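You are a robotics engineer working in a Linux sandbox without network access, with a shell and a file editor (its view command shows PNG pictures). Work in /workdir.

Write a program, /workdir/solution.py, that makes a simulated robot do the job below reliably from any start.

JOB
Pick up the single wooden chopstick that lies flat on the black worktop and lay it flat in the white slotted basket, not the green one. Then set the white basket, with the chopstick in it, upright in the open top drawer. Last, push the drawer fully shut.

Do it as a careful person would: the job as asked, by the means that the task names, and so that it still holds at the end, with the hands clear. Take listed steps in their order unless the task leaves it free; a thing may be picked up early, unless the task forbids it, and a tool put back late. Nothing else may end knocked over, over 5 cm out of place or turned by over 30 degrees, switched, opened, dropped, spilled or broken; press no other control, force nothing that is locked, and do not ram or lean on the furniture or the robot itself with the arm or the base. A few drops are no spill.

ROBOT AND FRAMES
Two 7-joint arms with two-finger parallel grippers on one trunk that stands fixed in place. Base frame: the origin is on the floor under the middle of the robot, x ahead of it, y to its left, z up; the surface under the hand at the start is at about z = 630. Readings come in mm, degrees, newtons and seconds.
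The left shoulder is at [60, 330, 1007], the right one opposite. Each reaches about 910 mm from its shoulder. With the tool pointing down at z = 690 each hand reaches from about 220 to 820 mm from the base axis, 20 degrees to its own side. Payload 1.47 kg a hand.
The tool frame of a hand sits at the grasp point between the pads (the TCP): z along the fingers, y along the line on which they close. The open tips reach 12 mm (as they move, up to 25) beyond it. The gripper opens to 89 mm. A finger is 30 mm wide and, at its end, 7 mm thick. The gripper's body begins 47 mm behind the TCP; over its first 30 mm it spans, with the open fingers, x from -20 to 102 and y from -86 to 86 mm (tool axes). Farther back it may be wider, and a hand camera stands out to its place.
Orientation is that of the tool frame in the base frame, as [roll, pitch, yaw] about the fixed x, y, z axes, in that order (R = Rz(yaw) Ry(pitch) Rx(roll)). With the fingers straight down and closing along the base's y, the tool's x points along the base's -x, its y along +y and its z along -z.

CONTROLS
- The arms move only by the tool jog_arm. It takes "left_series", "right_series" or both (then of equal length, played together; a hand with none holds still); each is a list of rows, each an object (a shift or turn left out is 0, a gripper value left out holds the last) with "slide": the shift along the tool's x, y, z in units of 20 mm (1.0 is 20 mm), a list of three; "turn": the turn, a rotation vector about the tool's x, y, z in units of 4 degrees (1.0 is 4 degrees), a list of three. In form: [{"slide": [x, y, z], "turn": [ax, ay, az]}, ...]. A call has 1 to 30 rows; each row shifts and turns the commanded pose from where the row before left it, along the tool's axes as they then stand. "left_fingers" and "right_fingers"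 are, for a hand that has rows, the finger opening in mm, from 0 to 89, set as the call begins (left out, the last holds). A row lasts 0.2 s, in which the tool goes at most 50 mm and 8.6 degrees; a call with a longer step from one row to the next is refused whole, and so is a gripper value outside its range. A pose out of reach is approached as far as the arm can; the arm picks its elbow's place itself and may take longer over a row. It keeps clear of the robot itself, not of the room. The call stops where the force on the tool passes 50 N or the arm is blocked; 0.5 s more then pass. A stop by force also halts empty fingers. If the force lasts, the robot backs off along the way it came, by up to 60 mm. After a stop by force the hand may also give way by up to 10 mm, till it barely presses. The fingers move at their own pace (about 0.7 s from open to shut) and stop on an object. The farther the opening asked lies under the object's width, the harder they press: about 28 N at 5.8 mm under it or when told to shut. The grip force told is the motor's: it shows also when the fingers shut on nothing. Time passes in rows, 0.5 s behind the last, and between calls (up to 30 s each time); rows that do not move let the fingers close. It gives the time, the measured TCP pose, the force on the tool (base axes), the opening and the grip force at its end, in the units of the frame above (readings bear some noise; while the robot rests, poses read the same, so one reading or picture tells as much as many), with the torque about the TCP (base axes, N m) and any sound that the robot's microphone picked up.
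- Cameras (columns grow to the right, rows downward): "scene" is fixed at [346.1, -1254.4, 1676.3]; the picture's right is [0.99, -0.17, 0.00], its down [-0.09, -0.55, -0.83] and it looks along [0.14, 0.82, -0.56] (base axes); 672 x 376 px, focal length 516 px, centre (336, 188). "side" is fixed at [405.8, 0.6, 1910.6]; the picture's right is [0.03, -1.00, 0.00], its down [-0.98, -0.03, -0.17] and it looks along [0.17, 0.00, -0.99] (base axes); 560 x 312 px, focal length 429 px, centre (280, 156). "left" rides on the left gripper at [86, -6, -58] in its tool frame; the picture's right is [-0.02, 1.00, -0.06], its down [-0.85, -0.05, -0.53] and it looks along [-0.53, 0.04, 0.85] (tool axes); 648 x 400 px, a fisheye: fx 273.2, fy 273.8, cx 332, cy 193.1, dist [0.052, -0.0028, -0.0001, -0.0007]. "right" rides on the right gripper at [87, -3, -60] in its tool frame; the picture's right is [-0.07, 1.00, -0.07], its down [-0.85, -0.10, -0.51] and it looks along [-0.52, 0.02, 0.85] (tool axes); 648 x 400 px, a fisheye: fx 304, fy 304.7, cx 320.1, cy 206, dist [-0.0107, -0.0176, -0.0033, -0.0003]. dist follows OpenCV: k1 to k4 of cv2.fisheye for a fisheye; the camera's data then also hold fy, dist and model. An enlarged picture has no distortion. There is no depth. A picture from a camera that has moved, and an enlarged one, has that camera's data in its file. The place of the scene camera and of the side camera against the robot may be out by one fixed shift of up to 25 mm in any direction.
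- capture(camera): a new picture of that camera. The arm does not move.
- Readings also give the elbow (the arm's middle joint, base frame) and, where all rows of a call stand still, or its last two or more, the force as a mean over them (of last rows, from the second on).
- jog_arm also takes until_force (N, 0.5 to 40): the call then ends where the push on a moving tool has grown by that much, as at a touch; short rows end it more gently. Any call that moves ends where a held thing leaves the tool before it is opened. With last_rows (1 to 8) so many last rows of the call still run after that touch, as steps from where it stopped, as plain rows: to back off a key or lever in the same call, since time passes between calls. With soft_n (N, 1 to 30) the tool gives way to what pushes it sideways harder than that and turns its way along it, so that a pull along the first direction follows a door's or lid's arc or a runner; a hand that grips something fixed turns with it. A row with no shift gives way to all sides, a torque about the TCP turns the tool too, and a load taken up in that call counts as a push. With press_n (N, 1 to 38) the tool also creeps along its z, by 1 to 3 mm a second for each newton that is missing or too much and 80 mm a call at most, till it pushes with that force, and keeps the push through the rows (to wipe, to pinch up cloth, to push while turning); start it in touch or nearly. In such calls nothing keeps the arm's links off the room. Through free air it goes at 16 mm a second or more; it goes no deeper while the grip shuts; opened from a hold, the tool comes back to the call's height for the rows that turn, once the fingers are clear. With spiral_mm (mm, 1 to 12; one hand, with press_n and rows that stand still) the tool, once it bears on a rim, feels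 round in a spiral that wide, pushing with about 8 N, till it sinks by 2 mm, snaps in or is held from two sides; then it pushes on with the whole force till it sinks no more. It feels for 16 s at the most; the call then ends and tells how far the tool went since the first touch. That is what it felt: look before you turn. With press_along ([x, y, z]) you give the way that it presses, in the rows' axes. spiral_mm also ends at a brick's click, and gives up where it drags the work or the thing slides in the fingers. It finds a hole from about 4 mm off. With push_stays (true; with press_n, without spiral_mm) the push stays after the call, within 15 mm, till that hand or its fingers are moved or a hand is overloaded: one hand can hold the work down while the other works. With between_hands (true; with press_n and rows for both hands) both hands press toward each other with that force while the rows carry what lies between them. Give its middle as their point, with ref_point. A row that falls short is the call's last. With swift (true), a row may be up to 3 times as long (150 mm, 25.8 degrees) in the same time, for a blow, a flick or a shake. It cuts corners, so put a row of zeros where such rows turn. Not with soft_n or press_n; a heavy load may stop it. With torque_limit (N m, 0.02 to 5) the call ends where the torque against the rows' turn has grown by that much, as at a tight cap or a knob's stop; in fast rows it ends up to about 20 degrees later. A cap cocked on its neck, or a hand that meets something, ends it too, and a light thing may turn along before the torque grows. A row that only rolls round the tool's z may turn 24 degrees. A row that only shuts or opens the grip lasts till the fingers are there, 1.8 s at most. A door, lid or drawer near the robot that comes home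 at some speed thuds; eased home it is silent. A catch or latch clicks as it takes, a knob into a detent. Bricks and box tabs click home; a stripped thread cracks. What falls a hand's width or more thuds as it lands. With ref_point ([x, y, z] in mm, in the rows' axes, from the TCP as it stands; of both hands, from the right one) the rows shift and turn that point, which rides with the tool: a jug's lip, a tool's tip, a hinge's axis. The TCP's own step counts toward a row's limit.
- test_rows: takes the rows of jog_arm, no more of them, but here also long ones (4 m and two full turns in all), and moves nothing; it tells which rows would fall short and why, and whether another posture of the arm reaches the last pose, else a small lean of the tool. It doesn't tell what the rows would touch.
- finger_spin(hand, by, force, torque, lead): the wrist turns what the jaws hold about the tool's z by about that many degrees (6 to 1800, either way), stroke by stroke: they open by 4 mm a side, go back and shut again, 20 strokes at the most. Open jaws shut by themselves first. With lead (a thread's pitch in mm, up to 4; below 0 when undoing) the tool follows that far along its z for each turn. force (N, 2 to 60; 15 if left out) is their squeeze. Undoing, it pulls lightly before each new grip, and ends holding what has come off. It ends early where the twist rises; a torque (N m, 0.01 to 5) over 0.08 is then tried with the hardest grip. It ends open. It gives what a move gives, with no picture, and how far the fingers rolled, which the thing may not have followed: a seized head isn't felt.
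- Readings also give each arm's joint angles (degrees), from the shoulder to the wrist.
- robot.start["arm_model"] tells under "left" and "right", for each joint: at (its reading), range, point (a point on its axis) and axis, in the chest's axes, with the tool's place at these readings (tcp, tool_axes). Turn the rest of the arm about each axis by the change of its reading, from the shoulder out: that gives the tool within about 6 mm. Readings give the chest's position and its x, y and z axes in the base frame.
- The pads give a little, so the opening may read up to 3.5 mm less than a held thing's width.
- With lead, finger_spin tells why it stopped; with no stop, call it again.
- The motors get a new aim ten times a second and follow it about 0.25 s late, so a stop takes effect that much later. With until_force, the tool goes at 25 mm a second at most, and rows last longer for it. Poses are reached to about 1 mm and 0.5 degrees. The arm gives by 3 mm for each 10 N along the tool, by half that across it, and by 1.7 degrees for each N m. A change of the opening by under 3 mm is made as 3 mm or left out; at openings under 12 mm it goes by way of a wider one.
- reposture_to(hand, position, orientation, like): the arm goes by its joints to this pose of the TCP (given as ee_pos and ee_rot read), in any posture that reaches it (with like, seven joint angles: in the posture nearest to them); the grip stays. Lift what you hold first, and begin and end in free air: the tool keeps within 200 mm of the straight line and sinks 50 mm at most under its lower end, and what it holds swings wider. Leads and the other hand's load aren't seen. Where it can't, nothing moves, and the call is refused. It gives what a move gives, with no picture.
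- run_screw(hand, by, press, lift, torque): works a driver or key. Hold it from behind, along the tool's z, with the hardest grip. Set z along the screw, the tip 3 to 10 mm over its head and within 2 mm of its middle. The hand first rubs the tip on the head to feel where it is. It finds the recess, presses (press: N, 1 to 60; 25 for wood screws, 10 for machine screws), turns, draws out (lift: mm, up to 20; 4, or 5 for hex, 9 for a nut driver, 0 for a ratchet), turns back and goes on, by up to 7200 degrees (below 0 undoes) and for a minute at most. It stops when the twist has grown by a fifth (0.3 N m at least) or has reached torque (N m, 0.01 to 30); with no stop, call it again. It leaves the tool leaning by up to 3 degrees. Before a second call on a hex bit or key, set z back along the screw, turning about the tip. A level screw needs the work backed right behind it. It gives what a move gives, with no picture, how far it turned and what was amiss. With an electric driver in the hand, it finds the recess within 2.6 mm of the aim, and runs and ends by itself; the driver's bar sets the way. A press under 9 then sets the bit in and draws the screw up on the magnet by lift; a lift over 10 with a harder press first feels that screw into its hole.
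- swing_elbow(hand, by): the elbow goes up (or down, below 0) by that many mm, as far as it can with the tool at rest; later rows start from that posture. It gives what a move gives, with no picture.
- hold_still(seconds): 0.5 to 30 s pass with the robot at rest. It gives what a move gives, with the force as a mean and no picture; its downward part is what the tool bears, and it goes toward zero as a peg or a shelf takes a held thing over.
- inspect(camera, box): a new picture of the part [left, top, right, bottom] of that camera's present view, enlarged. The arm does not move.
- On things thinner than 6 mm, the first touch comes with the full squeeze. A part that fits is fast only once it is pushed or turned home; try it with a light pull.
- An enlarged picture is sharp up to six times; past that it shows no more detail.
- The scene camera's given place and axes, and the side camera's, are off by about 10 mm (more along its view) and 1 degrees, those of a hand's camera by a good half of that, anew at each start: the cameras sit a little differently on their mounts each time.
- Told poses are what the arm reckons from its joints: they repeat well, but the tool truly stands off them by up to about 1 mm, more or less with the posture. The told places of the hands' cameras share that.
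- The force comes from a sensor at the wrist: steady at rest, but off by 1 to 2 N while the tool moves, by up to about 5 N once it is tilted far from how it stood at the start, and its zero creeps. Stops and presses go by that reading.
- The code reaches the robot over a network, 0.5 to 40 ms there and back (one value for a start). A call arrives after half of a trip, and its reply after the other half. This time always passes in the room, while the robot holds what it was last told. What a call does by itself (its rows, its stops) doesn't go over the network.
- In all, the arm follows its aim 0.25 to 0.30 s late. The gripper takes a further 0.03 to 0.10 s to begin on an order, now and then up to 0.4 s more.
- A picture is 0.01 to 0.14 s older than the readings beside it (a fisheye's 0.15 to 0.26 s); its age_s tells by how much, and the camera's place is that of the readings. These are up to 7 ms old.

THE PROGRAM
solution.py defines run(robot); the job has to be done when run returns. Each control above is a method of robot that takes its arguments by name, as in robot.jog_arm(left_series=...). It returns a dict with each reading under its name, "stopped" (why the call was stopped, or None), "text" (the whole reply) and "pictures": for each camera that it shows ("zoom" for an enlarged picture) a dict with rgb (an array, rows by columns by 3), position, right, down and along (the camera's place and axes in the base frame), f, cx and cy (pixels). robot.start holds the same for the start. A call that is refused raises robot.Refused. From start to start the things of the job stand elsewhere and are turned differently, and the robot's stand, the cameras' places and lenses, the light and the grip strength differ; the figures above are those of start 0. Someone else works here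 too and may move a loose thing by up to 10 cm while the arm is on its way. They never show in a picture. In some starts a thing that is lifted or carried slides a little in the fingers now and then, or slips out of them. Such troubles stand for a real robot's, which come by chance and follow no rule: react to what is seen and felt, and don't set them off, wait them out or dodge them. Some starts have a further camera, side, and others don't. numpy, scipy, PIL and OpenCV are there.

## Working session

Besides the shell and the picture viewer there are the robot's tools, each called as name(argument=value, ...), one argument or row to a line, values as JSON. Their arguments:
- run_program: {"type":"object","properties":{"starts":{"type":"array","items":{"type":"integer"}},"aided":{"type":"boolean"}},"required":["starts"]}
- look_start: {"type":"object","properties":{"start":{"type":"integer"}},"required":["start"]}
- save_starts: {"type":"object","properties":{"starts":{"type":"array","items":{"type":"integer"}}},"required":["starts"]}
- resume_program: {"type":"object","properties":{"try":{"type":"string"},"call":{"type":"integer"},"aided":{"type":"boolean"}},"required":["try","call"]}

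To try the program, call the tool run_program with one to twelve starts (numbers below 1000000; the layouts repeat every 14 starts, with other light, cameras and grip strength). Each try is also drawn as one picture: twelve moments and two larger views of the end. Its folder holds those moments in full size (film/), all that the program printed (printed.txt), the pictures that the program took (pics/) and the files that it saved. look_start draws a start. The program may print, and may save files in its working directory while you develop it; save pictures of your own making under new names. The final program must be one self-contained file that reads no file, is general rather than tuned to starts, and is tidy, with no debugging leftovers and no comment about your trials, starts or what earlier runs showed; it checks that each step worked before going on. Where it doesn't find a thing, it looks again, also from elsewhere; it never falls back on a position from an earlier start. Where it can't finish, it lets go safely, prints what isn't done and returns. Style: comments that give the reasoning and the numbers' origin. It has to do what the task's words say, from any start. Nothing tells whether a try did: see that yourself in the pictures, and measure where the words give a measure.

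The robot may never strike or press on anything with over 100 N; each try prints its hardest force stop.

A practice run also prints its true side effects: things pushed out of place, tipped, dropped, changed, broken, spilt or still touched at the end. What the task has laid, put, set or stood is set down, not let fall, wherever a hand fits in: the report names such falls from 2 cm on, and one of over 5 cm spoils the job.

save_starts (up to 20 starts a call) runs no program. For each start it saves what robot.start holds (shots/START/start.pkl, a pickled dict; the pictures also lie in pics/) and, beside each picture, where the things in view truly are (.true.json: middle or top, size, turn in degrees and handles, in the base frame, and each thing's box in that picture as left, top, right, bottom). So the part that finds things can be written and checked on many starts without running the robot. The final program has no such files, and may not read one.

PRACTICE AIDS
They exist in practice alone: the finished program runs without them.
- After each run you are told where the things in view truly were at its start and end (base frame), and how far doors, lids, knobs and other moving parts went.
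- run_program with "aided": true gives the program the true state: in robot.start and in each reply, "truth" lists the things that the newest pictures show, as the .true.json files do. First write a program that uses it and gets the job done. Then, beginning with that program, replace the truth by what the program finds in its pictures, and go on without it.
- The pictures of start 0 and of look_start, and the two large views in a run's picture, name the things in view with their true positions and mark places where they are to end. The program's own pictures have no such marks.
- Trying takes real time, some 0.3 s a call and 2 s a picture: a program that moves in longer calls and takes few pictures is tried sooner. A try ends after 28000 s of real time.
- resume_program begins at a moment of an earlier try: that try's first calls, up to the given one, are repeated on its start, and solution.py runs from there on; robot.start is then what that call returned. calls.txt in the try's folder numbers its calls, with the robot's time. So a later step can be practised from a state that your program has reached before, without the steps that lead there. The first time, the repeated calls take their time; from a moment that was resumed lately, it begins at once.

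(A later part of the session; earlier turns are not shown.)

```bash
cd /workdir && sed -n 520,1100p solution.py
```

```text
    Held against the whole picture, which takes the colour cast out, the white one's green is
    2 to 10 % weaker than its red and blue, the green one's 8 to 14 % stronger.
    """
    bars = basket.to_base(FLOOR_BARS)
    floor, picture = view.at(view.rgb, bars)[view.sees(bars)], view.rgb[view.clear > 0]
    red, green, blue = np.log((floor.sum(0) + 1) / picture.sum(0))
    return green - (red + blue) / 2 < 0.035


def find_white_basket(view, middle, half):
    white = [basket for basket in find_baskets(view, middle, half) if is_white(view, basket)]
    return max(white, key=lambda basket: basket_match(view, basket), default=None)


# ---------------------------------------------------------------------------- the chopstick

# Its middle, the heading toward its tip, and how much of it the picture bears out (0 to 1).
Stick = namedtuple("Stick", "place heading quality")


def strip(view, image, place, way, half):
    """The image beside a line: a row for each mm along it, a column for each mm across (+-22)."""
    local = lattice(np.arange(-half, half + 1), np.arange(-22, 23))
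    points = place + local @ np.array([way, unit(np.cross(UP, way))])
    return view.at(image, points), view.sees(points[:, 19:26]).all(1)


def ridge(values):
    """By how much a strip's middle stands out over its flanks, which lie beyond its blur."""
    left, middle, right = (values[:, column - 1:column + 2].mean(1) for column in (10, 22, 34))
    return middle - (left + right) / 2


def centre_line(view, image, place, way, half):
    """Moves a line onto the streak that stands out in the image within 9 mm of it."""
    for _ in range(3):
        values, seen = strip(view, image, place, way, half)
        values = cv2.blur(values, (3, 9))
        ridges = values[:, 13:32] - np.maximum(values[:, 1:20], values[:, 25:44])
        peak = ridges.max(1)
        weights = np.maximum(ridges - 0.5 * peak[:, None], 0)
        offsets = weights @ np.arange(-9, 10) / (weights.sum(1) + 1e-9)
        s, fit = np.arange(-half, half + 1), np.zeros(2)
        good = seen & (peak > TAN / 2)
        if good.sum() < 20:
            break
        for tolerance in (6, 3, 1.5, 1):
            misses = (offsets - np.polyval(fit, s))[good] / tolerance
            fit = np.polyfit(s[good], offsets[good], 1, w=1 / (1 + misses ** 2))
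        beside = unit(np.cross(UP, way))
        place, way = place + fit[1] * beside, unit(way + fit[0] * beside)
    return place, way


def stick_evidence(view, place, way, half):
    """For each mm along a line: bare wood there, or the sleeve (+1 yes, -1 no, 0 unseen)."""
    redness, seen = strip(view, view.redness, place, way, half)
    red, light = ridge(redness), ridge(strip(view, view.log, place, way, half)[0])
    tan = red[seen & (red > TAN / 2)]
    level = max(np.median(tan), TAN) if len(tan) else TAN
    wood = np.clip(4 * red / level - 2, -1, 1)    # changes sign half way up the step
    sleeve = np.minimum(-wood, np.clip(np.maximum(light / 0.25, -red / 0.08) - 1, -1, 1))
    return wood * seen, sleeve * seen


def stick_match(wood, sleeve):
    """For each place of the middle, how well a chopstick pointing up the line explains it.

    The mere lack of wood says little for the sleeve, or the bare worktop beyond the tip would
    pass for a sleeve that is out of sight.  For 10 beyond each end there should be neither.
    """
    half = STICK_LENGTH / 2
    s = np.arange(-half - 10, half + 11)
    beyond = abs(s) > half
    bare, covered = (s > SLEEVE_END) & ~beyond, (s <= SLEEVE_END) & ~beyond
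    return (np.correlate(wood, bare - 0.15 * covered - 0.5 * beyond, "same")
            + np.correlate(sleeve, 0.85 * covered - 0.25 * (s < -half), "same"))


def fit_stick(view, place, heading):
    """The chopstick whose bare part has its middle about at the place."""
    place, way = centre_line(view, view.redness, place, along(heading), 70)
    wood, sleeve = stick_evidence(view, place, way, 260)
    options = []
    for sign in (1, -1):
        match = stick_match(wood[::sign], sleeve[::sign])
        middle = np.flatnonzero(match > match.max() - 0.5).mean()
        # A perfect match comes to 160 for the wood and 80 for the sleeve.
        options.append(Stick(place + sign * way * (middle - 260), heading_of(sign * way),
                             match.max() / STICK_LENGTH))
    return max(options, key=lambda stick: stick.quality)


def find_stick(view, middle, half, wanted, least):
    """The best chopstick that passes wanted(), on the level of middle in the square about it."""
    plan = Overhead(view, view.redness, middle + STICK_RADIUS * UP, half, 2.0)

    def score(heading):
        image, seen = (plan.turned(i, heading) for i in (plan.image, plan.seen))
        line, left, right = (plan.mean(image, 14, 2, 0, aside) for aside in (0, 12, -12))
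        return plan.mean(np.clip(line - np.maximum(left, right), -0.1, TAN) * seen, 150, 2)

    sticks = [fit_stick(view, *seed) for seed in plan.best(score, np.arange(0, 180, 2.5), 5, 90)]
    return max((stick for stick in sticks if stick.quality > least and wanted(stick)),
               key=lambda stick: stick.quality, default=None)


def sharpened(view, stick):
    """Against the black worktop, brightness shows all its length, and more sharply than colour."""
    place, way = centre_line(view, view.log, stick.place, along(stick.heading), 115)
    return stick._replace(place=place, heading=heading_of(way))


def stick_ends(stick):
    return stick.place + np.outer([-0.5, 0.5], STICK_LENGTH * along(stick.heading))


def is_over(stick, basket):
    return (abs(basket.from_base(stick.place)[:2]) < [100, RIM[1] / 2]).all()


def stick_in(view, basket):
    """The chopstick, if it is seen over the basket's floor."""
    return find_stick(view, basket.to_base([0, 0, BASKET_FLOOR]), 170,
                      lambda stick: is_over(stick, basket), STICK_GLIMPSED)


def lies_flat(stick, basket):
    """Whether both its ends are over the basket's floor, with 5 mm allowed for the measuring."""
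    core = np.array([FLOOR_LENGTH, FOOT[1] - 6]) / 2 - FOOT[2]
    return box_distance(basket.from_base(stick_ends(stick))[:, :2], -core, core).max() < FOOT[2] + 5


# ---------------------------------------------------------------------------- the arms

class Pose(namedtuple("Pose", "place heading roll pitch")):
    """A TCP pose.  heading points to the camera's side of the hand; with no roll and pitch the
    fingers point down.  A pitch below 0 swings them toward the heading, a roll over 0 to its left.
    """

    @property
    def axes(self):
        return turn(2, self.heading) @ turn(0, self.roll) @ turn(1, self.pitch) * [1, -1, -1]

    def to_base(self, points):
        return np.asarray(points, float) @ self.axes.T + self.place

    def from_base(self, points):
        return (points - self.place) @ self.axes

    def shifted(self, by):
        return self._replace(place=self.place + by)


def pose_from(place, axes):
    angles = Rotation.from_matrix(axes * [1, -1, -1]).as_euler("ZXY", degrees=True)
    return Pose(np.array(place), *angles)


def posed(point, target, heading, roll, pitch):
    """The pose with this turn that puts a point given in the tool frame on the target."""
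    pose = Pose(np.zeros(3), heading, roll, pitch)
    return pose.shifted(target - pose.to_base(point))


def tip_reach(opening):
    """How far the fingers end beyond the TCP; they swing on links."""
    return np.interp(opening, [25, 40, 60, WIDE_OPEN], [TIP, 24.2, 20.7, 12.0])


def tip_height(pose, opening):
    """The height of the fingers' lowest corner."""
    corners = lattice([-15, 15], [-opening / 2 - 7, opening / 2 + 7], [tip_reach(opening)])
    return pose.to_base(corners)[..., 2].min()


def resting(pose, opening, z):
    """The pose raised or lowered so that the fingers just touch the height z."""
    return pose.shifted((z - tip_height(pose, opening)) * UP)


def hand_spheres(opening):
    """The hand at openings up to 50 as spheres (x, y, z, radius), measured from pictures of it."""
    half = opening / 2
    blocks = (([-11, 0, 11], half + 3.5, [21], 4), ([-8, 8], half + 7, [8, -4, -16], 7),  # fingers
              ([-7, 7], half + 20, [-28], 8), ([-7, 7], 0.9 * half + 44, [-44], 8),      # knuckles
              ([-18, 0, 18], 40, [-60, -80, -100], 12), ([-18, 18], 15, [-60, -80], 12),  # body
              ([-21, 0, 21], 32, [-120, -140], 16), ([0], 0, [-130, -160, -190], 38),
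              ([-45], 8, [-88, -102, -116], 11),                     # box opposite the camera
              ([88], 6, [-70], 19), ([60], 0, [-98], 12))            # camera and its stalk
    return np.vstack([lattice(xs, sorted({y, -y}), zs, [radius]).reshape(-1, 4)
                      for xs, y, zs, radius in blocks])


class Arm:
    """One arm: where it can go, how to get there, and its camera."""

    def __init__(self, robot, name):
        self.robot, self.name, self.reading = robot, name, robot.start
        self.side = 1 if name == "left" else -1
        self.shoulder = np.array(robot.start["chest position"]) + [60, 330 * self.side, 0]
        self.finger_pictures, self.camera_shift = [], np.zeros(3)
        self.calibrate(robot.start["pictures"][name])

    def read(self, key):
        return self.reading[f"{self.name}_{key}"]

    @property
    def pose(self):
        axes = Rotation.from_euler("xyz", self.read("ee_rot"), degrees=True).as_matrix()
        return pose_from(self.read("ee_pos"), axes)

    @property
    def holds(self):
        """The basket's wall reads 2.7 thick, the chopstick 5 to 8, and nothing reads 0."""
        return 1.2 < self.read("opening") < 11

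    def flange(self, pose):
        return pose.to_base([0, 0, -WRIST_BEHIND])

    def stretch(self, pose):
        """From the shoulder to the wrist's middle, which the arm turns toward the shoulder."""
        x, y, z = pose.from_base(self.shoulder)
        return np.hypot(np.hypot(x, y) - WRIST_ASIDE, z + WRIST_BEHIND)

    def twist(self, pose):
        """About the last joint's angle: 0 with the camera on the side away from the shoulder."""
        x, y, _ = pose.from_base(self.shoulder)
        return np.degrees(np.arctan2(-y, -x))

    def strain(self, pose):
        """A cost that grows toward the arm's limits, and is infinite beyond them."""
        stretch, twist = self.stretch(pose), abs(self.twist(pose))
        if not LEAST_STRETCH < stretch < MOST_STRETCH or twist > MOST_TWIST:
            return np.inf
        return max(stretch - MOST_STRETCH + 30, 0) / 15 + max(twist - 110, 0) / 30

    def in_reach(self, pose):
        """The pose, moved level as far as it takes to be in reach and 260 off the shoulder."""
        gap = (self.shoulder - self.flange(pose)) * [1, 1, 0]
        inward = unit(gap)
        pose = pose.shifted(inward * min(length(gap) - 260, 0))
        for _ in range(4):
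            pose = pose.shifted(inward * max(self.stretch(pose) - MOST_STRETCH - 2, 0))
        return pose

    def unwound(self, start, goal):
        """The goal, its heading counted so that the last joint stays off its stops on the way."""
        joint = self.side * self.read("joint angles")[6]
        twist = joint + wrap(self.twist(start) - joint)
        bearings = [heading_of(self.flange(pose) - self.shoulder) for pose in (start, goal)]
        rough = start.heading + self.twist(goal) - twist + wrap(bearings[1] - bearings[0])
        return goal._replace(heading=rough + wrap(goal.heading - rough))

    def jog(self, rows, opening=None, **options):
        if opening is not None:
            options[f"{self.name}_fingers"] = float(opening)
        try:
            self.reading = self.robot.jog_arm(**{f"{self.name}_series": rows}, **options)
        except self.robot.Refused as refusal:
            raise Failed(f"a move of the {self.name} arm was refused: {refusal}") from refusal
        return self.reading["stopped"]

    def follow(self, poses, opening=None, until_force=None):
        """Goes through the poses, a row each.  Tells whether it was stopped by the touch asked."""
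        options = {"until_force": until_force} if until_force else {}
        for first in range(0, len(poses), 30):
            rows, before = [], self.pose
            for pose in poses[first:first + 30]:
                twist = Rotation.from_matrix(before.axes.T @ pose.axes).as_rotvec(degrees=True)
                rows.append({"slide": (before.from_base(pose.place) / 20).tolist(),
                             "turn": (twist / 4).tolist()})
                before = pose
            stopped = self.jog(rows, opening, **options)
            if stopped and until_force and "as much as was asked" in stopped:
                return True
            if stopped:
                raise Failed(f"the {self.name} arm was stopped: {stopped}")
        return False

    def move(self, goal, opening=None, step=40.0, about=(0, 0, 0)):
        """An eased move through free air, by up to step mm and step / 5 degrees a row.

        The point about (tool frame) goes straight, but for bending round what is out of reach.
        """
        ends = (self.pose, self.unwound(self.pose, goal))
        line = np.linspace(*(np.r_[pose.to_base(about), pose[1:]] for pose in ends), 40)[1:]
        poses = [ends[0], *(self.in_reach(posed(about, w[:3], *w[3:])) for w in line)]
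        way = np.array([np.r_[pose.place, pose[1:]] for pose in poses])
        steps = np.diff(way, axis=0)
        gone = np.r_[0, np.cumsum(np.maximum(length(steps[:, :3]), 5 * length(steps[:, 3:])))]
        rows = np.pi / 2 * gone[-1] / step    # easing makes the longest row pi / 2 of the mean
        legs = int(rows / 28) + 1
        eased = (1 - np.cos(np.linspace(0, np.pi, int(rows / legs) + 3)[1:])) / 2
        for leg in range(legs):
            stops = np.array([np.interp((leg + eased) / legs * gone[-1], gone, w) for w in way.T]).T
            self.follow([Pose(w[:3], *w[3:]) for w in stops], opening)
        if length(self.pose.place - way[-1, :3]) > 15:
            raise Failed(f"the {self.name} arm did not get where it was sent")

    def feel(self, goal, force=3.0, step=4.0):
        """Goes straight toward the goal till the push grows by the force; tells if it did."""
        start = self.pose
        rows = int(length(goal.place - start.place) / step) + 1
        way = np.linspace(start.place, goal.place, rows + 1)[1:]
        return self.follow([goal._replace(place=place) for place in way], until_force=force)

    def set_fingers(self, opening):
        self.jog([{}] * 3, opening)

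    def calibrate(self, picture):
        pose = self.pose
        self.finger_pictures.append((picture, pose.place, pose.axes, self.read("opening")))
        self.camera_shift = camera_shift(self.finger_pictures)

    def view_of(self, picture):
        """The view of a picture taken in the present pose, without what the fingers cover."""
        pose, half = self.pose, self.read("opening") / 2
        view = View(picture, pose.axes @ self.camera_shift)
        tip = tip_reach(2 * half)
        for side in (1, -1):
            view.hide(pose.to_base([[x, side * (half + y), tip + z] for x in (-16, 16)
                                    for y, z in ((-1, 1), (9, 1), (-1, -45), (14, -45))]))
        return view

    def look(self, calibrate=False):
        # A picture is up to 0.26 s old and the arm trails by 0.3 s, so it is let settle first.
        self.jog([{}])
        picture = self.robot.capture(camera=self.name)["pictures"][self.name]
        if calibrate:
            self.calibrate(picture)
        return self.view_of(picture)

    def look_pose(self, target, distance, swing=0.0):
        """The camera aimed at the target, from as nearly straight above as the arm reaches."""
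        heading = heading_of(target - self.shoulder) + swing
        for pitch in range(-30, -71, -5):    # the camera is tilted by 30 against the fingers
            pose = posed([87 - 0.5 * distance, 0, 0.866 * distance - 60], target, heading, 0, pitch)
            if self.stretch(pose) < MOST_STRETCH - 15:
                break
        return pose

    def park_pose(self):
        """Beside its own shoulder, high and out of the other arm's way."""
        return Pose(self.shoulder + 330 * along(70 * self.side) + 120 * UP, -40 * self.side, 0, 0)


# ---------------------------------------------------------------------------- planning

def box_distance(points, low, high):
    """From points to a box with these corners; below 0 inside it."""
    outside = np.maximum(np.subtract(low, points), np.subtract(points, high))
    return length(np.maximum(outside, 0)) + np.minimum(outside.max(-1), 0)


def basket_clearance(pose, spheres, basket):
    """The hand's least distance from the basket's walls, taken 8 thick for the tabs on them."""
    points = basket.from_base(pose.to_base(spheres[:, :3]))
    rise = np.clip(points[:, 2] / RIM[3], 0, 1)[:, None]
    long, wide, radius, _ = (FOOT + rise * np.subtract(RIM, FOOT)).T
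    core = np.stack([long / 2 - radius, wide / 2 - radius], 1)
    aside = box_distance(points[:, :2], -core, core) - radius
    return (np.hypot(np.maximum(abs(aside - 2) - 4, 0), np.maximum(points[:, 2] - RIM[3] - 1, 0))
            - spheres[:, 3]).min()


def tightness(clearance, least, ample):
    """A cost that grows as a clearance shrinks from ample, and is infinite under the least."""
    return np.inf if clearance < least else 4 * max(ample - clearance, 0) / (ample - least)


# Costs only rank the options: about 1 for each thing that makes a pose a little less safe (15
# degrees of lean, 50 off the middle), and infinite for what cannot be done.
Choice = namedtuple("Choice", "cost pose details", defaults=(None, None))
NO_CHOICE = Choice(np.inf)


def cheapest(choices):
    return min([NO_CHOICE, *choices], key=lambda choice: choice.cost)


# How the chopstick is held: the hand's pitch, +1 if the tip points to the camera's side and -1 if
# the sleeve does, and how far from its middle toward that side the fingers hold it.
StickGrip = namedtuple("StickGrip", "pitch way offset")


def pinch_point(pitch):
    """Where the held chopstick's axis is in the tool frame: a pitched hand grips by a corner."""
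    return np.array([max(pitch / 2, -8), 0, TIP - 3])


def stick_middle(grip):
    """Where the held chopstick's middle is in the tool frame."""
    return pinch_point(grip.pitch) - grip.offset * turn(1, grip.pitch)[:, 0]


def landmark_in_sight(grip):
    """Whether the camera sees an end of the bare wood of the held chopstick, with room to slip."""
    lean = np.radians(-grip.pitch)
    camera = np.array([87, 82]) - [pinch_point(grip.pitch)[0], 0]    # ahead of and over the pinch
    ahead, over = camera @ [[np.cos(lean), np.sin(lean)], [-np.sin(lean), np.cos(lean)]]
    farthest = ahead + over * np.tan(lean + np.radians(4))    # its picture ends 4 degrees on
    return any(32 < grip.way * mark - grip.offset < farthest - 10
               for mark in (SLEEVE_END, STICK_LENGTH / 2))


def plan_stick_pick(arm, grip, stick, level, basket):
    """The best pose to take the chopstick in; details is the opening to come down with.

    For more reach the hand may roll a little, the less the nearer the thin tip, or else stand
    askew, as shutting turns the chopstick.  With more, or both at once, a finger rides over it.
    """
    heading = stick.heading + 90 - 90 * grip.way
    target = stick.place + grip.offset * along(heading)
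    most_roll = 9 - grip.way * grip.offset / 40
    most_skew = min(-grip.pitch / 2, 15) if grip.pitch else 36
    parts, choices = np.array([0.5, -0.5, 1, -1]), []
    for roll, skew in ((0, 0), *product(most_roll * parts, [0]), *product([0], most_skew * parts)):
        opening = 22 + 0.65 * abs(skew)    # a finger is 30 wide
        pose = posed(pinch_point(grip.pitch), target, heading + skew, roll, grip.pitch)
        pose = resting(pose, opening, level)
        cost = arm.strain(pose) + 2 * (roll / most_roll) ** 2 + 2 * (skew / most_skew) ** 2
        if cost < cheapest(choices).cost:
            cost += tightness(basket_clearance(pose, hand_spheres(opening), basket), 2, 10)
            choices.append(Choice(cost, pose, opening))
    return cheapest(choices)


LAY_OPENING = 16.0


def plan_stick_lay(arm, grip, basket):
    """The best pose that lays the held chopstick along the basket's floor."""
    choices = []
    for flip, roll, aside in product((0, 180), (0, 8, -8, 15, -15), (0, 10, -10)):
        heading = basket.heading + flip
        target = basket.to_base([0, aside, BASKET_FLOOR]) + grip.offset * along(heading)
        pose = posed(pinch_point(grip.pitch), target + STICK_RADIUS * UP, heading, roll, grip.pitch)
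        pose = resting(pose, 2 * STICK_RADIUS, target[2])
        cost = arm.strain(pose) + abs(roll) / 8 + abs(aside) / 20
        if cost < cheapest(choices).cost:
            cost += tightness(basket_clearance(pose, hand_spheres(LAY_OPENING), basket), 2, 10)
            choices.append(Choice(cost, pose))
    return cheapest(choices)


def plan_stick(arm, stick, level, basket, extra_cost, with_lay=True):
    """The best grip (in details) that serves both to pick the chopstick up and to lay it in."""
    best = NO_CHOICE
    for grip in map(StickGrip._make, product((0, -10, -20, -28, -35), (1, -1), range(-80, 61, 20))):
        cost = -grip.pitch / 15 + abs(grip.offset) / 50 + extra_cost(grip)
        if cost < best.cost and landmark_in_sight(grip):
            cost += plan_stick_lay(arm, grip, basket).cost if with_lay else 0
            if cost < best.cost:
                pick = plan_stick_pick(arm, grip, stick, level, basket)
                best = cheapest([best, Choice(cost + pick.cost, pick.pose, grip)])
    return best


NUDGE, NUDGE_OPENING = 42.0, 30.0


def plan_nudge(arm, stick, level, basket, extra_cost):
    """The best pose behind a chopstick that no pinch reaches, to tip it nearer from; details is
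    how far from its middle.  The fingers lean out for reach; past 45 they would ride over it."""
    outward = heading_of(stick.place - arm.shoulder)
    heading = outward + wrap(stick.heading + 90 - outward, 180)
    spheres, choices = hand_spheres(NUDGE_OPENING), []
    for offset, pitch in product(range(-90, 91, 30), (-25, -35, -45)):
        behind = stick.place + offset * along(stick.heading) + 17 * along(heading)
        pose = resting(posed([-15, 0, TIP], behind, heading, 0, pitch), NUDGE_OPENING, level)
        clearance = min(basket_clearance(pose.shifted(-pull * along(heading)), spheres, basket)
                        for pull in (0, NUDGE))
        cost = arm.strain(pose) - pitch / 15 + length(behind - arm.shoulder) / 20 - abs(offset) / 60
        cost += tightness(clearance, 2, 10) + 2 * extra_cost(behind, heading, offset)
        choices.append(Choice(cost, pose, offset))
    return cheapest(choices)


# How the basket is held: the bearing of the pinched wall from its middle (0 and 180 are the
# ends), +1 or -1 for the way along that wall that the camera is on, how far that way from the
# wall's middle the fingers hold it, and the hand's pitch.
BasketGrip = namedtuple("BasketGrip", "wall way offset pitch")
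WALL_LEAN = 8.3
WALL_OPENING = 22.0
CARRY_HEIGHT = 30.0        # clears the worktop and the drawer's front, and is no height to fall


def wall_pose(grip, basket):
    """The pose that pinches the wall's top 30 mm, the pads leaning as the wall does."""
    half = (RIM[1] if grip.wall % 180 else RIM[0]) / 2
    z = RIM[3] - 29 + 15 * np.sin(np.radians(-grip.pitch))    # no corner reaches the chopstick
    outward = half - 1 - (RIM[3] - z) * np.tan(np.radians(WALL_LEAN))
    tips = basket.to_base(turn(2, grip.wall) @ [outward, grip.way * grip.offset, z])
    return posed([0, 0, TIP], tips, basket.heading + grip.wall + 90 * grip.way,
                 WALL_LEAN * grip.way, grip.pitch)


def basket_grips():
    """Grips with their own costs; the fingers keep to the straight wall, between its tabs."""
    for grip in map(BasketGrip._make, product((90, 270, 0, 180), (1, -1), (0, 20, -20, 38, -38),
                                              (0, -10, 10, -20, -30))):
        lean, long_wall = np.radians(-grip.pitch), grip.wall % 180 > 0
        at_rim = abs(grip.offset - 22 * np.tan(lean)) + 15 / np.cos(lean)
        if at_rim < (56 if long_wall else 29):
            yield grip, abs(grip.pitch) / 15 + abs(grip.offset) / 40 + 2.5 * (not long_wall)


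class Hold(namedtuple("Hold", "pose basket")):
    """A pose of the hand, and where the basket that it holds is then."""

    def pose_for(self, goal):
        spin = goal.axes @ self.basket.axes.T
        return pose_from(goal.place + spin @ (self.pose.place - self.basket.place),
                         spin @ self.pose.axes)

    def basket_at(self, pose):
        axes = pose.axes @ self.pose.axes.T @ self.basket.axes
        return Basket(*pose.to_base(self.pose.from_base(self.basket.place)),
                      *Rotation.from_matrix(axes).as_euler("ZXY", degrees=True), self.basket.growth)


def turning_cost(arm, start, end):
    """The less the basket is swung round on its way, the less room it sweeps."""
    return abs(arm.twist(end) - arm.twist(start)) / 120


def plan_drawer_place(arm, hold, kitchen):
    """The best pose to set the basket on the drawer's floor from straight above, its length across
    the drawer; details is the basket there."""
    front = PANEL_IN - kitchen.opening
    obstacles = [([EDGE_U - 3, -2000, -999], [999, 2000, 0]),    # the worktop and all under it
                 ([front - 17, -PANEL_HALF, -999], [front, PANEL_HALF, PANEL_TOP]),
                 ([front, SIDE_IN, -999], [999, SIDE_OUT, SIDE_TOP]),
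                 ([front, -SIDE_OUT, -999], [999, -SIDE_IN, SIDE_TOP])]
    spots = lattice(np.arange(front + 85, EDGE_U - 60, 5), np.arange(-80, 81, 20), [FLOOR_Z])
    spots = spots.reshape(-1, 3)
    choices = []
    for flip in (90, -90):
        there = Basket(*kitchen.to_base([0, 0, 0]), kitchen.heading + flip)
        hand = hold.pose_for(there)
        spheres = hand_spheres(WALL_OPENING)
        points = np.vstack([hand.to_base(spheres[:, :3]), hand.to_base(spheres[:, :3] - [0, 0, 35]),
                            there.to_base(RIM_POINTS[::3])])
        radii = np.r_[spheres[:, 3], spheres[:, 3], np.full(len(RIM_POINTS[::3]), 6)]    # 6: tabs
        points = kitchen.from_base(points) + spots[:, None]
        clearances = np.min([box_distance(points, *box) - radii for box in obstacles], (0, 2))
        for spot, clearance in zip(spots, clearances):
            cost = tightness(clearance, 7, 30) + abs(spot[1]) / 150
            if cost < cheapest(choices).cost:
                goal = Basket(*kitchen.to_base(spot), there.heading)
                end = hold.pose_for(goal)
                cost += max(arm.strain(end), arm.strain(end.shifted((CARRY_HEIGHT - FLOOR_Z) * UP)))
                choices.append(Choice(cost + turning_cost(arm, hold.pose, end), end, goal))
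    return cheapest(choices)


def plan_worktop_place(arm, hold, spot):
    """The better of the two poses that set the basket on the spot; details is the basket there."""
    choices = []
    for flip in (0, 180):
        goal = spot._replace(heading=spot.heading + flip)
        end = hold.pose_for(goal)
        choices.append(Choice(arm.strain(end) + turning_cost(arm, hold.pose, end), end, goal))
    return cheapest(choices)


def plan_basket(arm, basket, plan_place, extra_cost):
    """The best grip (in details) for which plan_place(arm, hold) has a place as well."""
    picks = []
    for grip, cost in basket_grips():
        pose = wall_pose(grip, basket)
        picks.append(Choice(cost + arm.strain(pose) + extra_cost(grip), pose, grip))
    best = NO_CHOICE
    for pick in sorted(picks, key=lambda choice: choice.cost):
        if pick.cost < best.cost:
            cost = pick.cost + plan_place(arm, Hold(pick.pose, basket)).cost
            best = cheapest([best, pick._replace(cost=cost)])
    return best
```

```bash
cd /workdir && sed -n 1100,1440p solution.py
```

```text
PUSH_Z = -85.0             # between the top of the drawer's front and its handle
PUSH_POINT = (15, 0, TIP - 1)    # the edge of the fingertips that leads


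def push_pose(kitchen, v, skew, opening):
    """Shut fingertips on the drawer's front when it is so far open.

    Near the robot there is room only for a steep hand; at the end it must lie nearly level to
    pass under the worktop's overhang.
    """
    pitch = np.interp(opening, [70, 270], [-70, -20])
    return posed(PUSH_POINT, kitchen.to_base([PANEL_OUT - opening, v, PUSH_Z]),
                 kitchen.heading + skew, 0, pitch)


def plan_push(arm, kitchen):
    """The line to push along, as near the handle as the arm allows; details are v and the skew."""
    other_shoulder = arm.shoulder - [0, 660 * arm.side, 0]
    choices = []
    for v, skew in product(range(-240, 241, 40), (0, 15, -15, 30, -30)):
        poses = [push_pose(kitchen, v, skew, o) for o in np.linspace(kitchen.opening + 35, -5, 8)]
        room = min(length(arm.flange(pose) - other_shoulder) for pose in poses)
        cost = max(map(arm.strain, poses)) + tightness(room, 220, 330)
        choices.append(Choice(cost + abs(v) / 100 + abs(skew) / 15, poses[0], (v, skew)))
    return cheapest(choices)


# ---------------------------------------------------------------------------- the job

HOVER = 70.0               # fingertips so high over the worktop clear the baskets' rims by 20
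HEIGHT_DOUBT = 25.0        # the pictures may tell the worktop's height 15 wrong
ATTEMPTS = 10


def has_moved(before, after):
    """Whether two sightings or poses differ by more than the cameras' errors explain."""
    period = 180 if isinstance(after, Basket) else 360
    return (length((after.place - before.place)[:2]) > 12
            or abs(wrap(after.heading - before.heading, period)) > 6)


def held_offset(view, pose, grip):
    """How far from its middle the chopstick is held, by an end of its bare wood; None if unseen."""
    s, offsets = np.arange(-130, 131), grip.offset + np.arange(-45, 46)
    way, beside = turn(2, pose.heading).T[:2]
    pinch = pose.to_base(pinch_point(grip.pitch))
    on_stick = grip.way * (s + offsets[:, None])
    bare = (on_stick > SLEEVE_END) & (on_stick <= STICK_LENGTH / 2)
    best = (0.0, None)
    for aside in (0, -2, 2):
        wood = stick_evidence(view, pinch + aside * beside, way, s[-1])[0] * (s > 18)
        match = np.where(bare, wood, -wood).sum(1)
        fitting = offsets[match > match.max() - 1]
        if np.ptp(fitting) < 5 and match.max() > max(best[0], 0.7 * abs(wood).sum()):
            best = (match.max(), fitting.mean())
    return best[1]


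class Job:
    """The three steps, and what is known of the things so far."""

    def __init__(self, robot):
        self.robot = robot
        self.arms = [Arm(robot, "left"), Arm(robot, "right")]
        self.arm = self.arms[0]    # one arm works, the other is parked
        self.kitchen = self.basket = self.stick = None
        self.overviews = []        # the views of the last survey
        self.failures = []         # grips that did not work; the next plan prefers others
        self.drawer_place = None   # where the basket is bound for, once it has left for the drawer
        self.steps_done = 0

    def go_on(self):
        """Does what is left of the job; after a mishap it begins by looking at how things are."""
        if self.kitchen is None:
            self.get_bearings()
        if self.steps_done < 2 and not self.basket_is_stowed():
            self.steps_done = 0
            self.survey()
            if not (is_over(self.stick, self.basket) and self.stick_is_in()):
                self.stick_into_basket()
            self.steps_done = 1
            self.basket_into_drawer()
        self.steps_done = 2
        self.shut_drawer()
        self.steps_done = 3

    # ---- moving

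    def lift(self, height, step=12.0):
        if height > 0:
            self.arm.move(self.arm.pose.shifted(height * UP), step=step)

    def rise(self):
        """Up and clear of everything, so that a straight move from here is safe."""
        lack = self.kitchen.z + 130 - tip_height(self.arm.pose, self.arm.read("opening"))
        if lack > 5:
            self.lift(lack, 20)

    def touch_down(self, pose, force=3.0, doubt=10.0):
        """Lowers the hand to the pose till it touches; returns how far over the pose that was.

        Within doubt of it the hand goes at 5 mm/s, so that its lag of 0.3 s adds little force.
        """
        arm = self.arm
        for height, step in ((doubt + 15, 5), (doubt, 5), (-doubt, 1)):
            goal = arm.in_reach(pose.shifted(height * UP))
            if goal.place[2] < arm.pose.place[2] and arm.feel(goal, force, step):
                break
        return arm.pose.place[2] - pose.place[2]

    def reluctance(self, grip):
        return 1.5 * self.failures.count(grip)

    def best_arm(self, plan):
        """Puts the arm with the better plan(arm) to work; changing arms counts as a cost of 6."""
        choice = plan(self.arm)
        other = self.arms[self.arm is self.arms[0]]
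        if choice.cost > 6 and plan(other).cost < choice.cost - 6:
            self.rise()
            self.arm.move(self.arm.park_pose())
            self.arm = other
            return plan(other)
        return choice

    # ---- looking

    def look_at(self, target, distance, swing=0.0):
        """A picture from above with the empty hand; the first ones refine the camera's place."""
        arm = self.arm
        self.rise()
        pose = arm.look_pose(target, distance, swing)
        pose = resting(pose, WIDE_OPEN, max(tip_height(pose, WIDE_OPEN), self.kitchen.z + HOVER))
        arm.move(pose, WIDE_OPEN)
        return arm.look(calibrate=len(arm.finger_pictures) < 3)

    def first_views(self):
        """The pictures given at the start, then new ones in other directions as they are needed."""
        pictures = self.robot.start["pictures"]
        for arm in self.arms[::-1]:
            if arm.reading is self.robot.start:
                yield arm.view_of(pictures[arm.name])
        for arm in self.arms[::-1]:
            arm.move(arm.park_pose())
        for arm, bearing in product(self.arms[::-1], (0, 35, -35)):
            target = arm.shoulder * [1, 1, 0] + 420 * along(bearing) + USUAL_WORKTOP_Z * UP
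            arm.move(arm.look_pose(target, 420))
            view = arm.look(calibrate=True)
            arm.move(arm.park_pose())
            yield view

    def get_bearings(self):
        kitchen = next(filter(None, map(find_kitchen, self.first_views())), None)
        if kitchen is None:
            raise Hopeless("the open drawer was not found")
        self.arms[1].move(self.arms[1].park_pose())
        self.kitchen = kitchen

    def measure_drawer(self):
        """The kitchen from over the drawer, at the height that the fingers have felt."""
        kitchen = self.kitchen
        edge = (kitchen.heading, along(kitchen.heading) @ kitchen.to_base([EDGE_U, 0, 0]))
        for swing, v in ((0, 60), (30, 0), (-30, 120)):
            view = self.look_at(kitchen.to_base([-kitchen.opening / 2, v, PANEL_TOP]), 370, swing)
            found = find_kitchen(view, [edge])
            if found and length(np.subtract(found[:3], kitchen[:3])) < 80:
                self.kitchen = Kitchen(*fit_edges(view, kitchen_edges, found._replace(z=kitchen.z),
                                                  [10, 10, 0, 1, 10], (7, 5, 3, 2, 2)))
                return
        raise Failed("the drawer was not seen well from above")

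    def on_worktop(self, stick):
        return EDGE_U + 15 < self.kitchen.from_base(stick.place)[0] < 600

    def survey(self):
        """Finds the two things along the worktop, from one place after another till it has them."""
        basket, stick, self.overviews = None, None, []
        for v, swing in ((480, 0), (720, 0), (230, 0), (400, 35), (600, -35), (0, 0), (950, 0)):
            target = self.kitchen.to_base([150, v, 0])
            self.best_arm(lambda arm: Choice(length(target - arm.shoulder) / 20))
            view = self.look_at(target, 400, swing)
            self.overviews.append(view)
            basket = basket or find_white_basket(view, target, 480)
            if stick is None:
                stick = find_stick(view, target, 480, self.on_worktop, STICK_GLIMPSED)
                if stick and stick.quality < STICK_FOUND:
                    target = np.r_[stick.place[:2], self.kitchen.z]
                    view = self.look_at(target, 300)
                    stick = find_stick(view, target, 300, self.on_worktop, STICK_FOUND)
            if basket and stick is None:
                stick = stick_in(view, basket)
            if basket and stick:
                self.stick = stick
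                if self.basket is None or has_moved(self.basket, basket):
                    self.basket = basket    # else an earlier look, from closer by, knows better
                return
        raise Hopeless(f"the {'chopstick' if basket else 'white basket'} was not found")

    def is_bare(self, points):
        """Whether the survey showed nothing but the black worktop at these points of it."""
        worktop = self.kitchen.to_base(lattice(range(50, 150, 10), range(0, 900, 10), [0])[:, :, 0])
        for view in self.overviews:
            light = view.at(view.log, points)[view.sees(points)]
            dark = view.at(view.log, worktop)[view.sees(worktop)]
            # Other things are at least twice as bright; a few such points may be a glint.
            if len(dark) and (light > np.median(dark) + np.log(2)).sum() > 5:
                return False
        return True

    def see_basket(self, view):
        """Finds the basket anew in a close view: where it was, or up to 10 cm off."""
        seed = Basket(*self.basket[:2], self.kitchen.z, self.basket.heading)
        basket = fit_basket(view, seed)
        least = BASKET_FOUND if has_moved(seed, basket) else BASKET_EXPECTED
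        if basket_quality(view, basket) < least:
            basket = find_white_basket(view, seed.place, 300)
        if basket:
            heading = seed.heading + wrap(basket.heading - seed.heading, 180)
            self.basket = basket._replace(z=seed.z, heading=heading)
        return basket is not None

    def stick_is_in(self):
        """Checks from above that the chopstick lies flat in the basket."""
        for swing in (0, 40):
            view = self.look_at(self.basket.place, 270, swing)
            stick = self.see_basket(view) and stick_in(view, self.basket)
            if stick:
                self.stick = stick
                return lies_flat(stick, self.basket)
        return False

    def basket_is_stowed(self):
        """Checks from above that the basket stands in the drawer, with the chopstick in it."""
        if self.drawer_place is None:
            return False
        place, basket = self.drawer_place, None
        for aside, swing in ((0, 0), (50, 30), (-50, -30)):
            view = self.look_at(place.to_base([0, aside, 0]), 400, swing)
            fits = [fit_basket(view, place)]
            if basket_quality(view, fits[0]) < BASKET_EXPECTED:
                fits = find_baskets(view, place.place, 340)
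            for basket in fits:
                if stick_in(view, basket):
                    return True
        if basket:
            raise Hopeless("the basket stands in the drawer, but the chopstick is not seen in it")
        self.drawer_place = None
        return False

    # ---- the chopstick

    def stick_level(self):
        return self.kitchen.z + BASKET_FLOOR * is_over(self.stick, self.basket)

    def crowding(self, place, heading, aside):
        """A cost for fingers that come down beside a place where another thing stands."""
        patch = lattice(range(-28, 29, 4), aside, [0]).reshape(-1, 3) @ turn(2, heading).T
        return 0 if self.is_bare(patch + [*place[:2], self.kitchen.z]) else 3

    def plan_stick(self, arm, basket=None, with_lay=True):
        def extra_cost(grip):
            pinch = stick.place + grip.way * grip.offset * along(stick.heading)
            return (self.crowding(pinch, stick.heading, np.r_[-28:-11:4, 12:29:4])
                    + self.reluctance(grip))

        stick, basket = self.stick, basket or self.basket
        return plan_stick(arm, stick, self.stick_level(), basket, extra_cost, with_lay)

    def plan_nudge(self, arm, basket=None):
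        def extra_cost(behind, heading, offset):
            return self.crowding(behind, heading - 90, range(-4, 25, 4)) + self.reluctance(offset)

        return plan_nudge(arm, self.stick, self.stick_level(), basket or self.basket, extra_cost)

    def stick_into_basket(self):
        """The first step; it ends with a look at the result."""
        grip, pick = self.straddle_stick(self.bring_into_reach())
        try:
            self.pinch_stick(pick)
            if is_over(self.stick, self.basket):
                self.draw_stick_in(grip)
            else:
                self.lift_stick(grip)
                self.lay_stick(grip)
        except Failed:
            self.failures.append(grip)
            self.put_stick_back(pick.pose)
            raise
        if not self.stick_is_in():
            raise Failed("the chopstick does not lie flat in the basket")

    def bring_into_reach(self):
        """A plan for the chopstick; till there is one, it is nudged or the basket is shifted."""
        for _ in range(6):
            plan = self.best_arm(self.plan_stick)
            if plan.pose:
                return plan
            if any(self.plan_stick(arm, with_lay=False).pose for arm in self.arms):
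                self.shift_basket(self.plan_stick)
            elif any(self.plan_nudge(arm).pose for arm in self.arms):
                self.nudge_stick()
            else:
                self.shift_basket(self.plan_nudge)
            self.survey()
        raise Hopeless("no grip reaches both the chopstick and the basket")

    def nudge_stick(self):
        """Turns an end of the chopstick toward the arm with the fingertips."""
        _, pose, offset = self.best_arm(self.plan_nudge)
        arm = self.arm
        arm.move(pose.shifted(HOVER * UP), NUDGE_OPENING)
        if abs(self.touch_down(pose, doubt=HEIGHT_DOUBT)) > HEIGHT_DOUBT - 10:
            self.failures.append(offset)
            raise Failed("the fingers did not come down on the worktop behind the chopstick")
        arm.feel(arm.pose.shifted(-NUDGE * along(pose.heading)), force=10.0, step=1.5)
        arm.move(arm.pose.shifted(10 * (UP + along(pose.heading))), step=8)

    def hover_over_stick(self, plan):
        """Looks again from just above, and follows the chopstick if it has been moved."""
        for _ in range(5):
            self.arm.move(plan.pose.shifted(HOVER * UP), WIDE_OPEN)
            before, view = self.stick, self.arm.look()
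            stick = find_stick(view, np.r_[before.place[:2], self.stick_level()], 240,
                               self.on_worktop, STICK_GLIMPSED)
            if stick is None:
                raise Failed("the chopstick was no longer there")
            if is_over(before, self.basket):
                # It leans there, which from close by looks like a shift along its length.
                way = along(before.heading + wrap(stick.heading - before.heading, 180))
                stick = Stick(stick.place + way * (way @ (before.place - stick.place)),
                              heading_of(way), stick.quality)
            else:
                stick = sharpened(view, stick)
            self.stick = stick
            pick = plan_stick_pick(self.arm, plan.details, stick, self.stick_level(), self.basket)
            if pick.pose and not has_moved(before, stick) and not has_moved(plan.pose, pick.pose):
                return plan.details, pick
            plan = self.bring_into_reach()
        raise Failed("the chopstick did not stay in its place")
```

```bash
cd /workdir && sed -n 1440,1740p solution.py
```

```text
    def straddle_stick(self, plan):
        """Sets the open fingers on the worktop on both sides of the chopstick.

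        The touch tells the worktop's height better than the pictures.  A wrong height shifts all
        that is seen aslant, so then the hand goes up and looks again.
        """
        for doubt in (HEIGHT_DOUBT, 10, 10):
            grip, pick = self.hover_over_stick(plan)
            self.arm.move(pick.pose.shifted((HOVER - 10) * UP), pick.details, step=20)
            early = self.touch_down(pick.pose, doubt=doubt)
            if abs(early) > doubt - 1:
                break
            self.kitchen = self.kitchen._replace(z=self.kitchen.z + early)
            self.basket = self.basket._replace(z=self.kitchen.z)
            if abs(early) < 4:
                return grip, pick
            self.lift(HOVER)
            plan = Choice(0, pick.pose.shifted(early * UP), grip)
        self.failures.append(grip)
        raise Failed("the fingers did not come down on the worktop beside the chopstick")

    def pinch_stick(self, pick):
        """Shuts the fingers while they bear on the worktop, so that they cannot ride over it."""
        arm, opening = self.arm, pick.details
        if opening > 25 or abs(pick.pose.roll) > 1:
            # Shutting changes the tips' height here, so they feel for the worktop once more.
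            level = tip_height(arm.pose, opening)
            self.lift(level + 1 - tip_height(arm.pose, 16))
            arm.set_fingers(16)
            self.touch_down(resting(arm.pose, 16, level))
        arm.follow([arm.pose.shifted(-1.2 * UP)])    # the arm gives by this much under 3 N
        arm.set_fingers(0)
        if not arm.holds and is_over(self.stick, self.basket):
            arm.set_fingers(opening)
            self.lift(RIM[3] - 15)    # it may lie across the rim, over the pads
            arm.set_fingers(0)
        if not arm.holds:
            raise Failed("the fingers shut on nothing")

    def draw_stick_in(self, grip):
        """Draws a chopstick that leans on the basket to the middle, where it has room to lie.

        It is not lifted out, since an end may stick in one of the windows.
        """
        arm, middle = self.arm, stick_middle(grip)
        self.lift(3)
        pose, askew = arm.pose, wrap(self.stick.heading - self.basket.heading, 180)
        target = np.r_[self.basket[:2], pose.to_base(middle)[2]]
        arm.move(posed(middle, target, pose.heading - askew, *pose[2:]), step=5, about=middle)
        arm.set_fingers(LAY_OPENING)

    def lift_stick(self, grip):
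        """Held level, the chopstick is seen within 2 of the plan.  A hold that lets it droop will
        not last, but when other grips have failed as well, it is the best there is."""
        self.lift(HOVER)
        offset = held_offset(self.arm.look(), self.arm.pose, grip)
        if (offset is None or abs(offset - grip.offset) > 4) and len(self.failures) < 3:
            raise Failed("the chopstick hung askew in the fingers")

    def see_held_stick(self, grip):
        """A view past the held chopstick, and the grip as it is now; it may have slid."""
        view, pose = self.arm.look(), self.arm.pose
        if not self.arm.holds:
            raise Failed("the chopstick slipped out of the fingers")
        offset = held_offset(view, pose, grip)
        if offset is not None:
            grip = grip._replace(offset=offset)
        ticks = np.linspace(-0.5, 0.5, 8) * STICK_LENGTH - grip.offset
        for piece in zip(ticks, ticks[1:]):    # in pieces, as the fisheye bends it
            corners = lattice(piece, [-6, 6], [0]).reshape(-1, 3) @ turn(2, pose.heading).T
            view.hide(pose.to_base(pinch_point(grip.pitch)) + corners)
        return view, grip

    def lay_stick(self, grip):
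        """Carries the held chopstick over the basket, looks, and lays it on the basket's floor."""
        arm = self.arm
        for _ in range(4):
            lay = plan_stick_lay(arm, grip, self.basket).pose
            if lay is None:
                raise Failed("the basket was moved out of the planned reach")
            arm.move(lay.shifted(HOVER * UP), step=25, about=stick_middle(grip))
            view, grip = self.see_held_stick(grip)
            if not self.see_basket(view):
                self.lift(120)
                if not self.see_basket(self.see_held_stick(grip)[0]):
                    raise Failed("the basket was no longer there")
            aim = plan_stick_lay(arm, grip, self.basket).pose
            if aim is None or has_moved(lay, aim):
                continue
            arm.move(aim.shifted(HOVER * UP), step=12)
            early = self.touch_down(aim, force=5.0)
            before, grip = grip, self.see_held_stick(grip)[1]
            # The floor is 3.5 over the worktop, and 7 longer than the chopstick at each end.
            if -3 < early < 7 and abs(grip.offset - before.offset) < 7:
                self.lift(1.5 + abs(aim.roll) / 10)    # room for the lower finger to open
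                arm.set_fingers(LAY_OPENING)
                self.lift(HOVER)
                return
            self.lift(HOVER - early)
        raise Failed("the chopstick did not go down onto the basket's floor")

    def put_stick_back(self, pose):
        """Lays the chopstick, if the hand still has it, where it was taken from."""
        arm = self.arm
        if arm.holds:
            self.lift(pose.place[2] + HOVER - arm.pose.place[2])
            arm.move(pose.shifted(HOVER * UP), step=25)
            self.touch_down(pose)
            self.lift(1.5)
        arm.set_fingers(LAY_OPENING)

    # ---- the basket

    def basket_into_drawer(self):
        """The second step; it ends with a look at the result."""
        def plan_place(arm, hold):
            return plan_drawer_place(arm, hold, self.kitchen)

        self.measure_drawer()
        self.move_basket(plan_place)
        if not self.basket_is_stowed():
            raise Failed("the basket was not seen in the drawer")

    def is_free(self, spot):
        """Whether the worktop is bare all over the spot, but for the basket itself."""
        points = spot.to_base(lattice(range(-150, 151, 10), range(-65, 66, 10), [0]).reshape(-1, 3))
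        others = (abs(self.basket.from_base(points)[:, :2]) > np.array(RIM[:2]) / 2 + 35).any(1)
        return not others.any() or self.is_bare(points[others])

    def shift_basket(self, next_plan):
        """Sets the empty basket on the nearest free spot for which next_plan(arm, spot) works."""
        def plan_place(arm, hold):
            return plan_worktop_place(arm, hold, spot)

        stick_points, half = np.linspace(*stick_ends(self.stick), 13), np.array(RIM[:2]) / 2
        spots = [Basket(*self.kitchen.to_base([u, v, 0]), self.kitchen.heading + heading)
                 for u, heading in ((90, 90), (170, 0)) for v in range(100, 901, 30)]
        for spot in sorted(spots, key=lambda spot: length(spot.place - self.basket.place)):
            apart = box_distance(spot.from_base(stick_points)[:, :2], -half, half).min()
            if (apart > 45 and self.is_free(spot)
                    and any(next_plan(arm, spot).pose for arm in self.arms)
                    and any(plan_basket(arm, self.basket, plan_place, self.reluctance).pose
                            for arm in self.arms)):
                self.move_basket(plan_place)
                return
        raise Hopeless("the chopstick is out of reach, wherever the basket is set")

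    def hover_over_basket(self, plan_place):
        """Looks again from just above the wall, and follows the basket if it has been moved."""
        for _ in range(4):
            before = self.basket
            pick = self.best_arm(lambda arm: plan_basket(arm, before, plan_place, self.reluctance))
            if pick.pose is None:
                raise Failed("the basket is out of reach")
            self.arm.move(pick.pose.shifted(HOVER * UP), WIDE_OPEN)
            if not self.see_basket(self.arm.look()):
                self.failures.append(pick.details)
                raise Failed("the basket was no longer there")
            if not has_moved(before, self.basket):
                return pick.details, wall_pose(pick.details, self.basket)
        raise Failed("the basket did not stay in its place")

    def move_basket(self, plan_place):
        """Pinches a wall of the basket and sets it down where plan_place has room for it."""
        grip, pick = self.hover_over_basket(plan_place)
        arm = self.arm
        try:
            arm.move(pick.shifted(45 * UP), WALL_OPENING, step=12)
            if arm.feel(pick):
                raise Failed("the fingers came down on the basket")
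            arm.set_fingers(0)
            if not arm.holds:
                raise Failed("the fingers missed the basket's wall")
            self.carry_basket(plan_place)
        except Failed:
            self.failures.append(grip)
            self.put_basket_back(pick)
            raise

    def see_held_basket(self, hold, slots=0):
        """The hold as it is now: the basket may have slid or tilted in the fingers, and may be up
        to so many slots along from where it was."""
        view, pose = self.arm.look(), self.arm.pose
        if not self.arm.holds:
            raise Failed("the basket slipped out of the fingers")

        def slid(values):
            """A pinched wall can only shift and turn in the plane of the pads."""
            axes = pose.axes @ turn(1, values[3])
            return hold.basket_at(pose_from(pose.to_base(values[:3]), axes))

        def best_fit(seeds, reaches, rank):
            fits = [fit_edges(view, lambda values, camera: basket_edges(slid(values), camera),
                              seed, [8, 1, 8, 6], reaches) for seed in seeds]
            return max(fits, key=rank)

        # The slots repeat, so a fit that lies one of them along has to be 0.1 better to win.
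        rough = best_fit(product((0, -10, 10), [0], (0, 10), (0, -8, 8)), (24, 16, 10, 7, 5, 3, 3),
                         lambda fit: basket_quality(view, slid(fit)) - abs(fit[0]) / 200)
        slot = np.r_[SLOT_PITCH * slid(rough).axes[:, 0] @ pose.axes, 0]
        seeds = [rough + count * slot for count in range(-slots, slots + 1)]
        basket = slid(best_fit(seeds, (7, 5, 3, 3), lambda fit: basket_match(view, slid(fit))))
        return Hold(pose, basket) if basket_quality(view, basket) > BASKET_EXPECTED else hold

    def carry_basket(self, plan_place):
        """Lifts the pinched basket, takes it to its place, keeping it level, and sets it down."""
        arm, kitchen = self.arm, self.kitchen
        hold = Hold(arm.pose, self.basket)
        self.lift(CARRY_HEIGHT, 8)
        hold = self.see_held_basket(hold, slots=5)    # it may have been moved as the hand came down
        sag = self.basket.z + CARRY_HEIGHT - hold.basket.z    # the pads hold only 29 of its wall
        goal = plan_place(arm, hold).details
        if goal is None or sag > 9:
            raise Failed("the basket slid too far in the fingers")
        if goal.z < kitchen.z + PANEL_TOP:
            self.drawer_place = goal
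        # It is drawn to the worktop's front before it turns: the other things stand behind it.
        u, v, _ = kitchen.from_base(self.basket.place)
        drawn = Basket(*kitchen.to_base([min(u, 120), v, CARRY_HEIGHT]), self.basket.heading)
        for stop in (drawn, goal._replace(z=drawn.z)):
            arm.move(hold.pose_for(stop), step=20, about=hold.pose.from_base(hold.basket.place))
        for z in (drawn.z, goal.z + CARRY_HEIGHT):
            if z < drawn.z - 5 and arm.feel(hold.pose_for(goal._replace(z=z)), step=5):
                raise Failed("the basket met something on its way down")
            hold = self.see_held_basket(hold)
            arm.move(hold.pose_for(goal._replace(z=z)), step=8)
        # 6 N are enough to level a basket that has tilted in the fingers since.
        if not -14 < self.touch_down(hold.pose_for(goal), force=6.0, doubt=15.0) < 15:
            raise Failed("the basket did not come down on its place")
        self.release_basket()

    def release_basket(self):
        """Opens, and draws the fingers out along the leaning wall."""
        arm = self.arm
        arm.set_fingers(WALL_OPENING - 4)
        arm.move(arm.pose._replace(place=arm.pose.to_base([0, 0, -35])), step=8)

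    def put_basket_back(self, pose):
        """Sets the basket, if the hand still has it, where it was taken from."""
        arm = self.arm
        if arm.holds:
            self.lift(pose.place[2] + CARRY_HEIGHT - arm.pose.place[2])
            arm.move(pose.shifted(CARRY_HEIGHT * UP), step=20)
            self.touch_down(pose, force=6.0)
            self.release_basket()

    # ---- the drawer

    def shut_drawer(self):
        """Pushes on the drawer's front with the shut fingers till it stands at its shut place."""
        plan = self.best_arm(lambda arm: plan_push(arm, self.kitchen))
        if plan.pose is None:
            raise Hopeless("the drawer's front is out of reach")
        arm, kitchen = self.arm, self.kitchen

        def at(opening):
            return push_pose(kitchen, *plan.details, opening)

        self.rise()
        arm.move(plan.pose.shifted((HOVER - PUSH_Z) * UP), 0)
        if arm.feel(plan.pose, force=5.0, step=5):
            raise Failed("the hand met something in front of the drawer")
        # A drawer takes up to 35 N.  It is eased home, and pressed harder only if it is not yet.
        stuck = arm.follow([at(o) for o in np.arange(kitchen.opening + 30, 15, -5)], until_force=40)
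        for force in (12, 25, 40):
            touched = stuck or arm.feel(at(-25), force, step=1)
            gap = PANEL_OUT - kitchen.from_base(arm.pose.to_base(PUSH_POINT))[0]
            if gap < 4:    # the kitchen's place is known to about 3
                break
        arm.follow([at(opening) for opening in np.arange(gap + 6, gap + 70, 6)])
        if gap > 8 or not touched:
            raise Failed(f"the drawer stopped {gap:.0f} mm from shut")
        self.rise()


STEPS = ("the chopstick does not lie in the white basket", "the basket is not in the drawer",
         "the drawer is not shut")


def run(robot):
    """Does the job, taking it up again after each mishap for as long as that may help."""
    job = Job(robot)
    for _ in range(ATTEMPTS):
        try:
            job.go_on()
            print("Done: the chopstick is in the white basket, and that is in the shut drawer.")
            return
        except Failed as trouble:
            print(f"Trouble: {trouble}.")
            if isinstance(trouble, Hopeless):
                break
    # The steps have already set down what they held; the hand only has to come clear.
    with suppress(Failed):
        if job.kitchen:
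            job.rise()
    print(f"Not done: {'; '.join(STEPS[job.steps_done:])}.")
```

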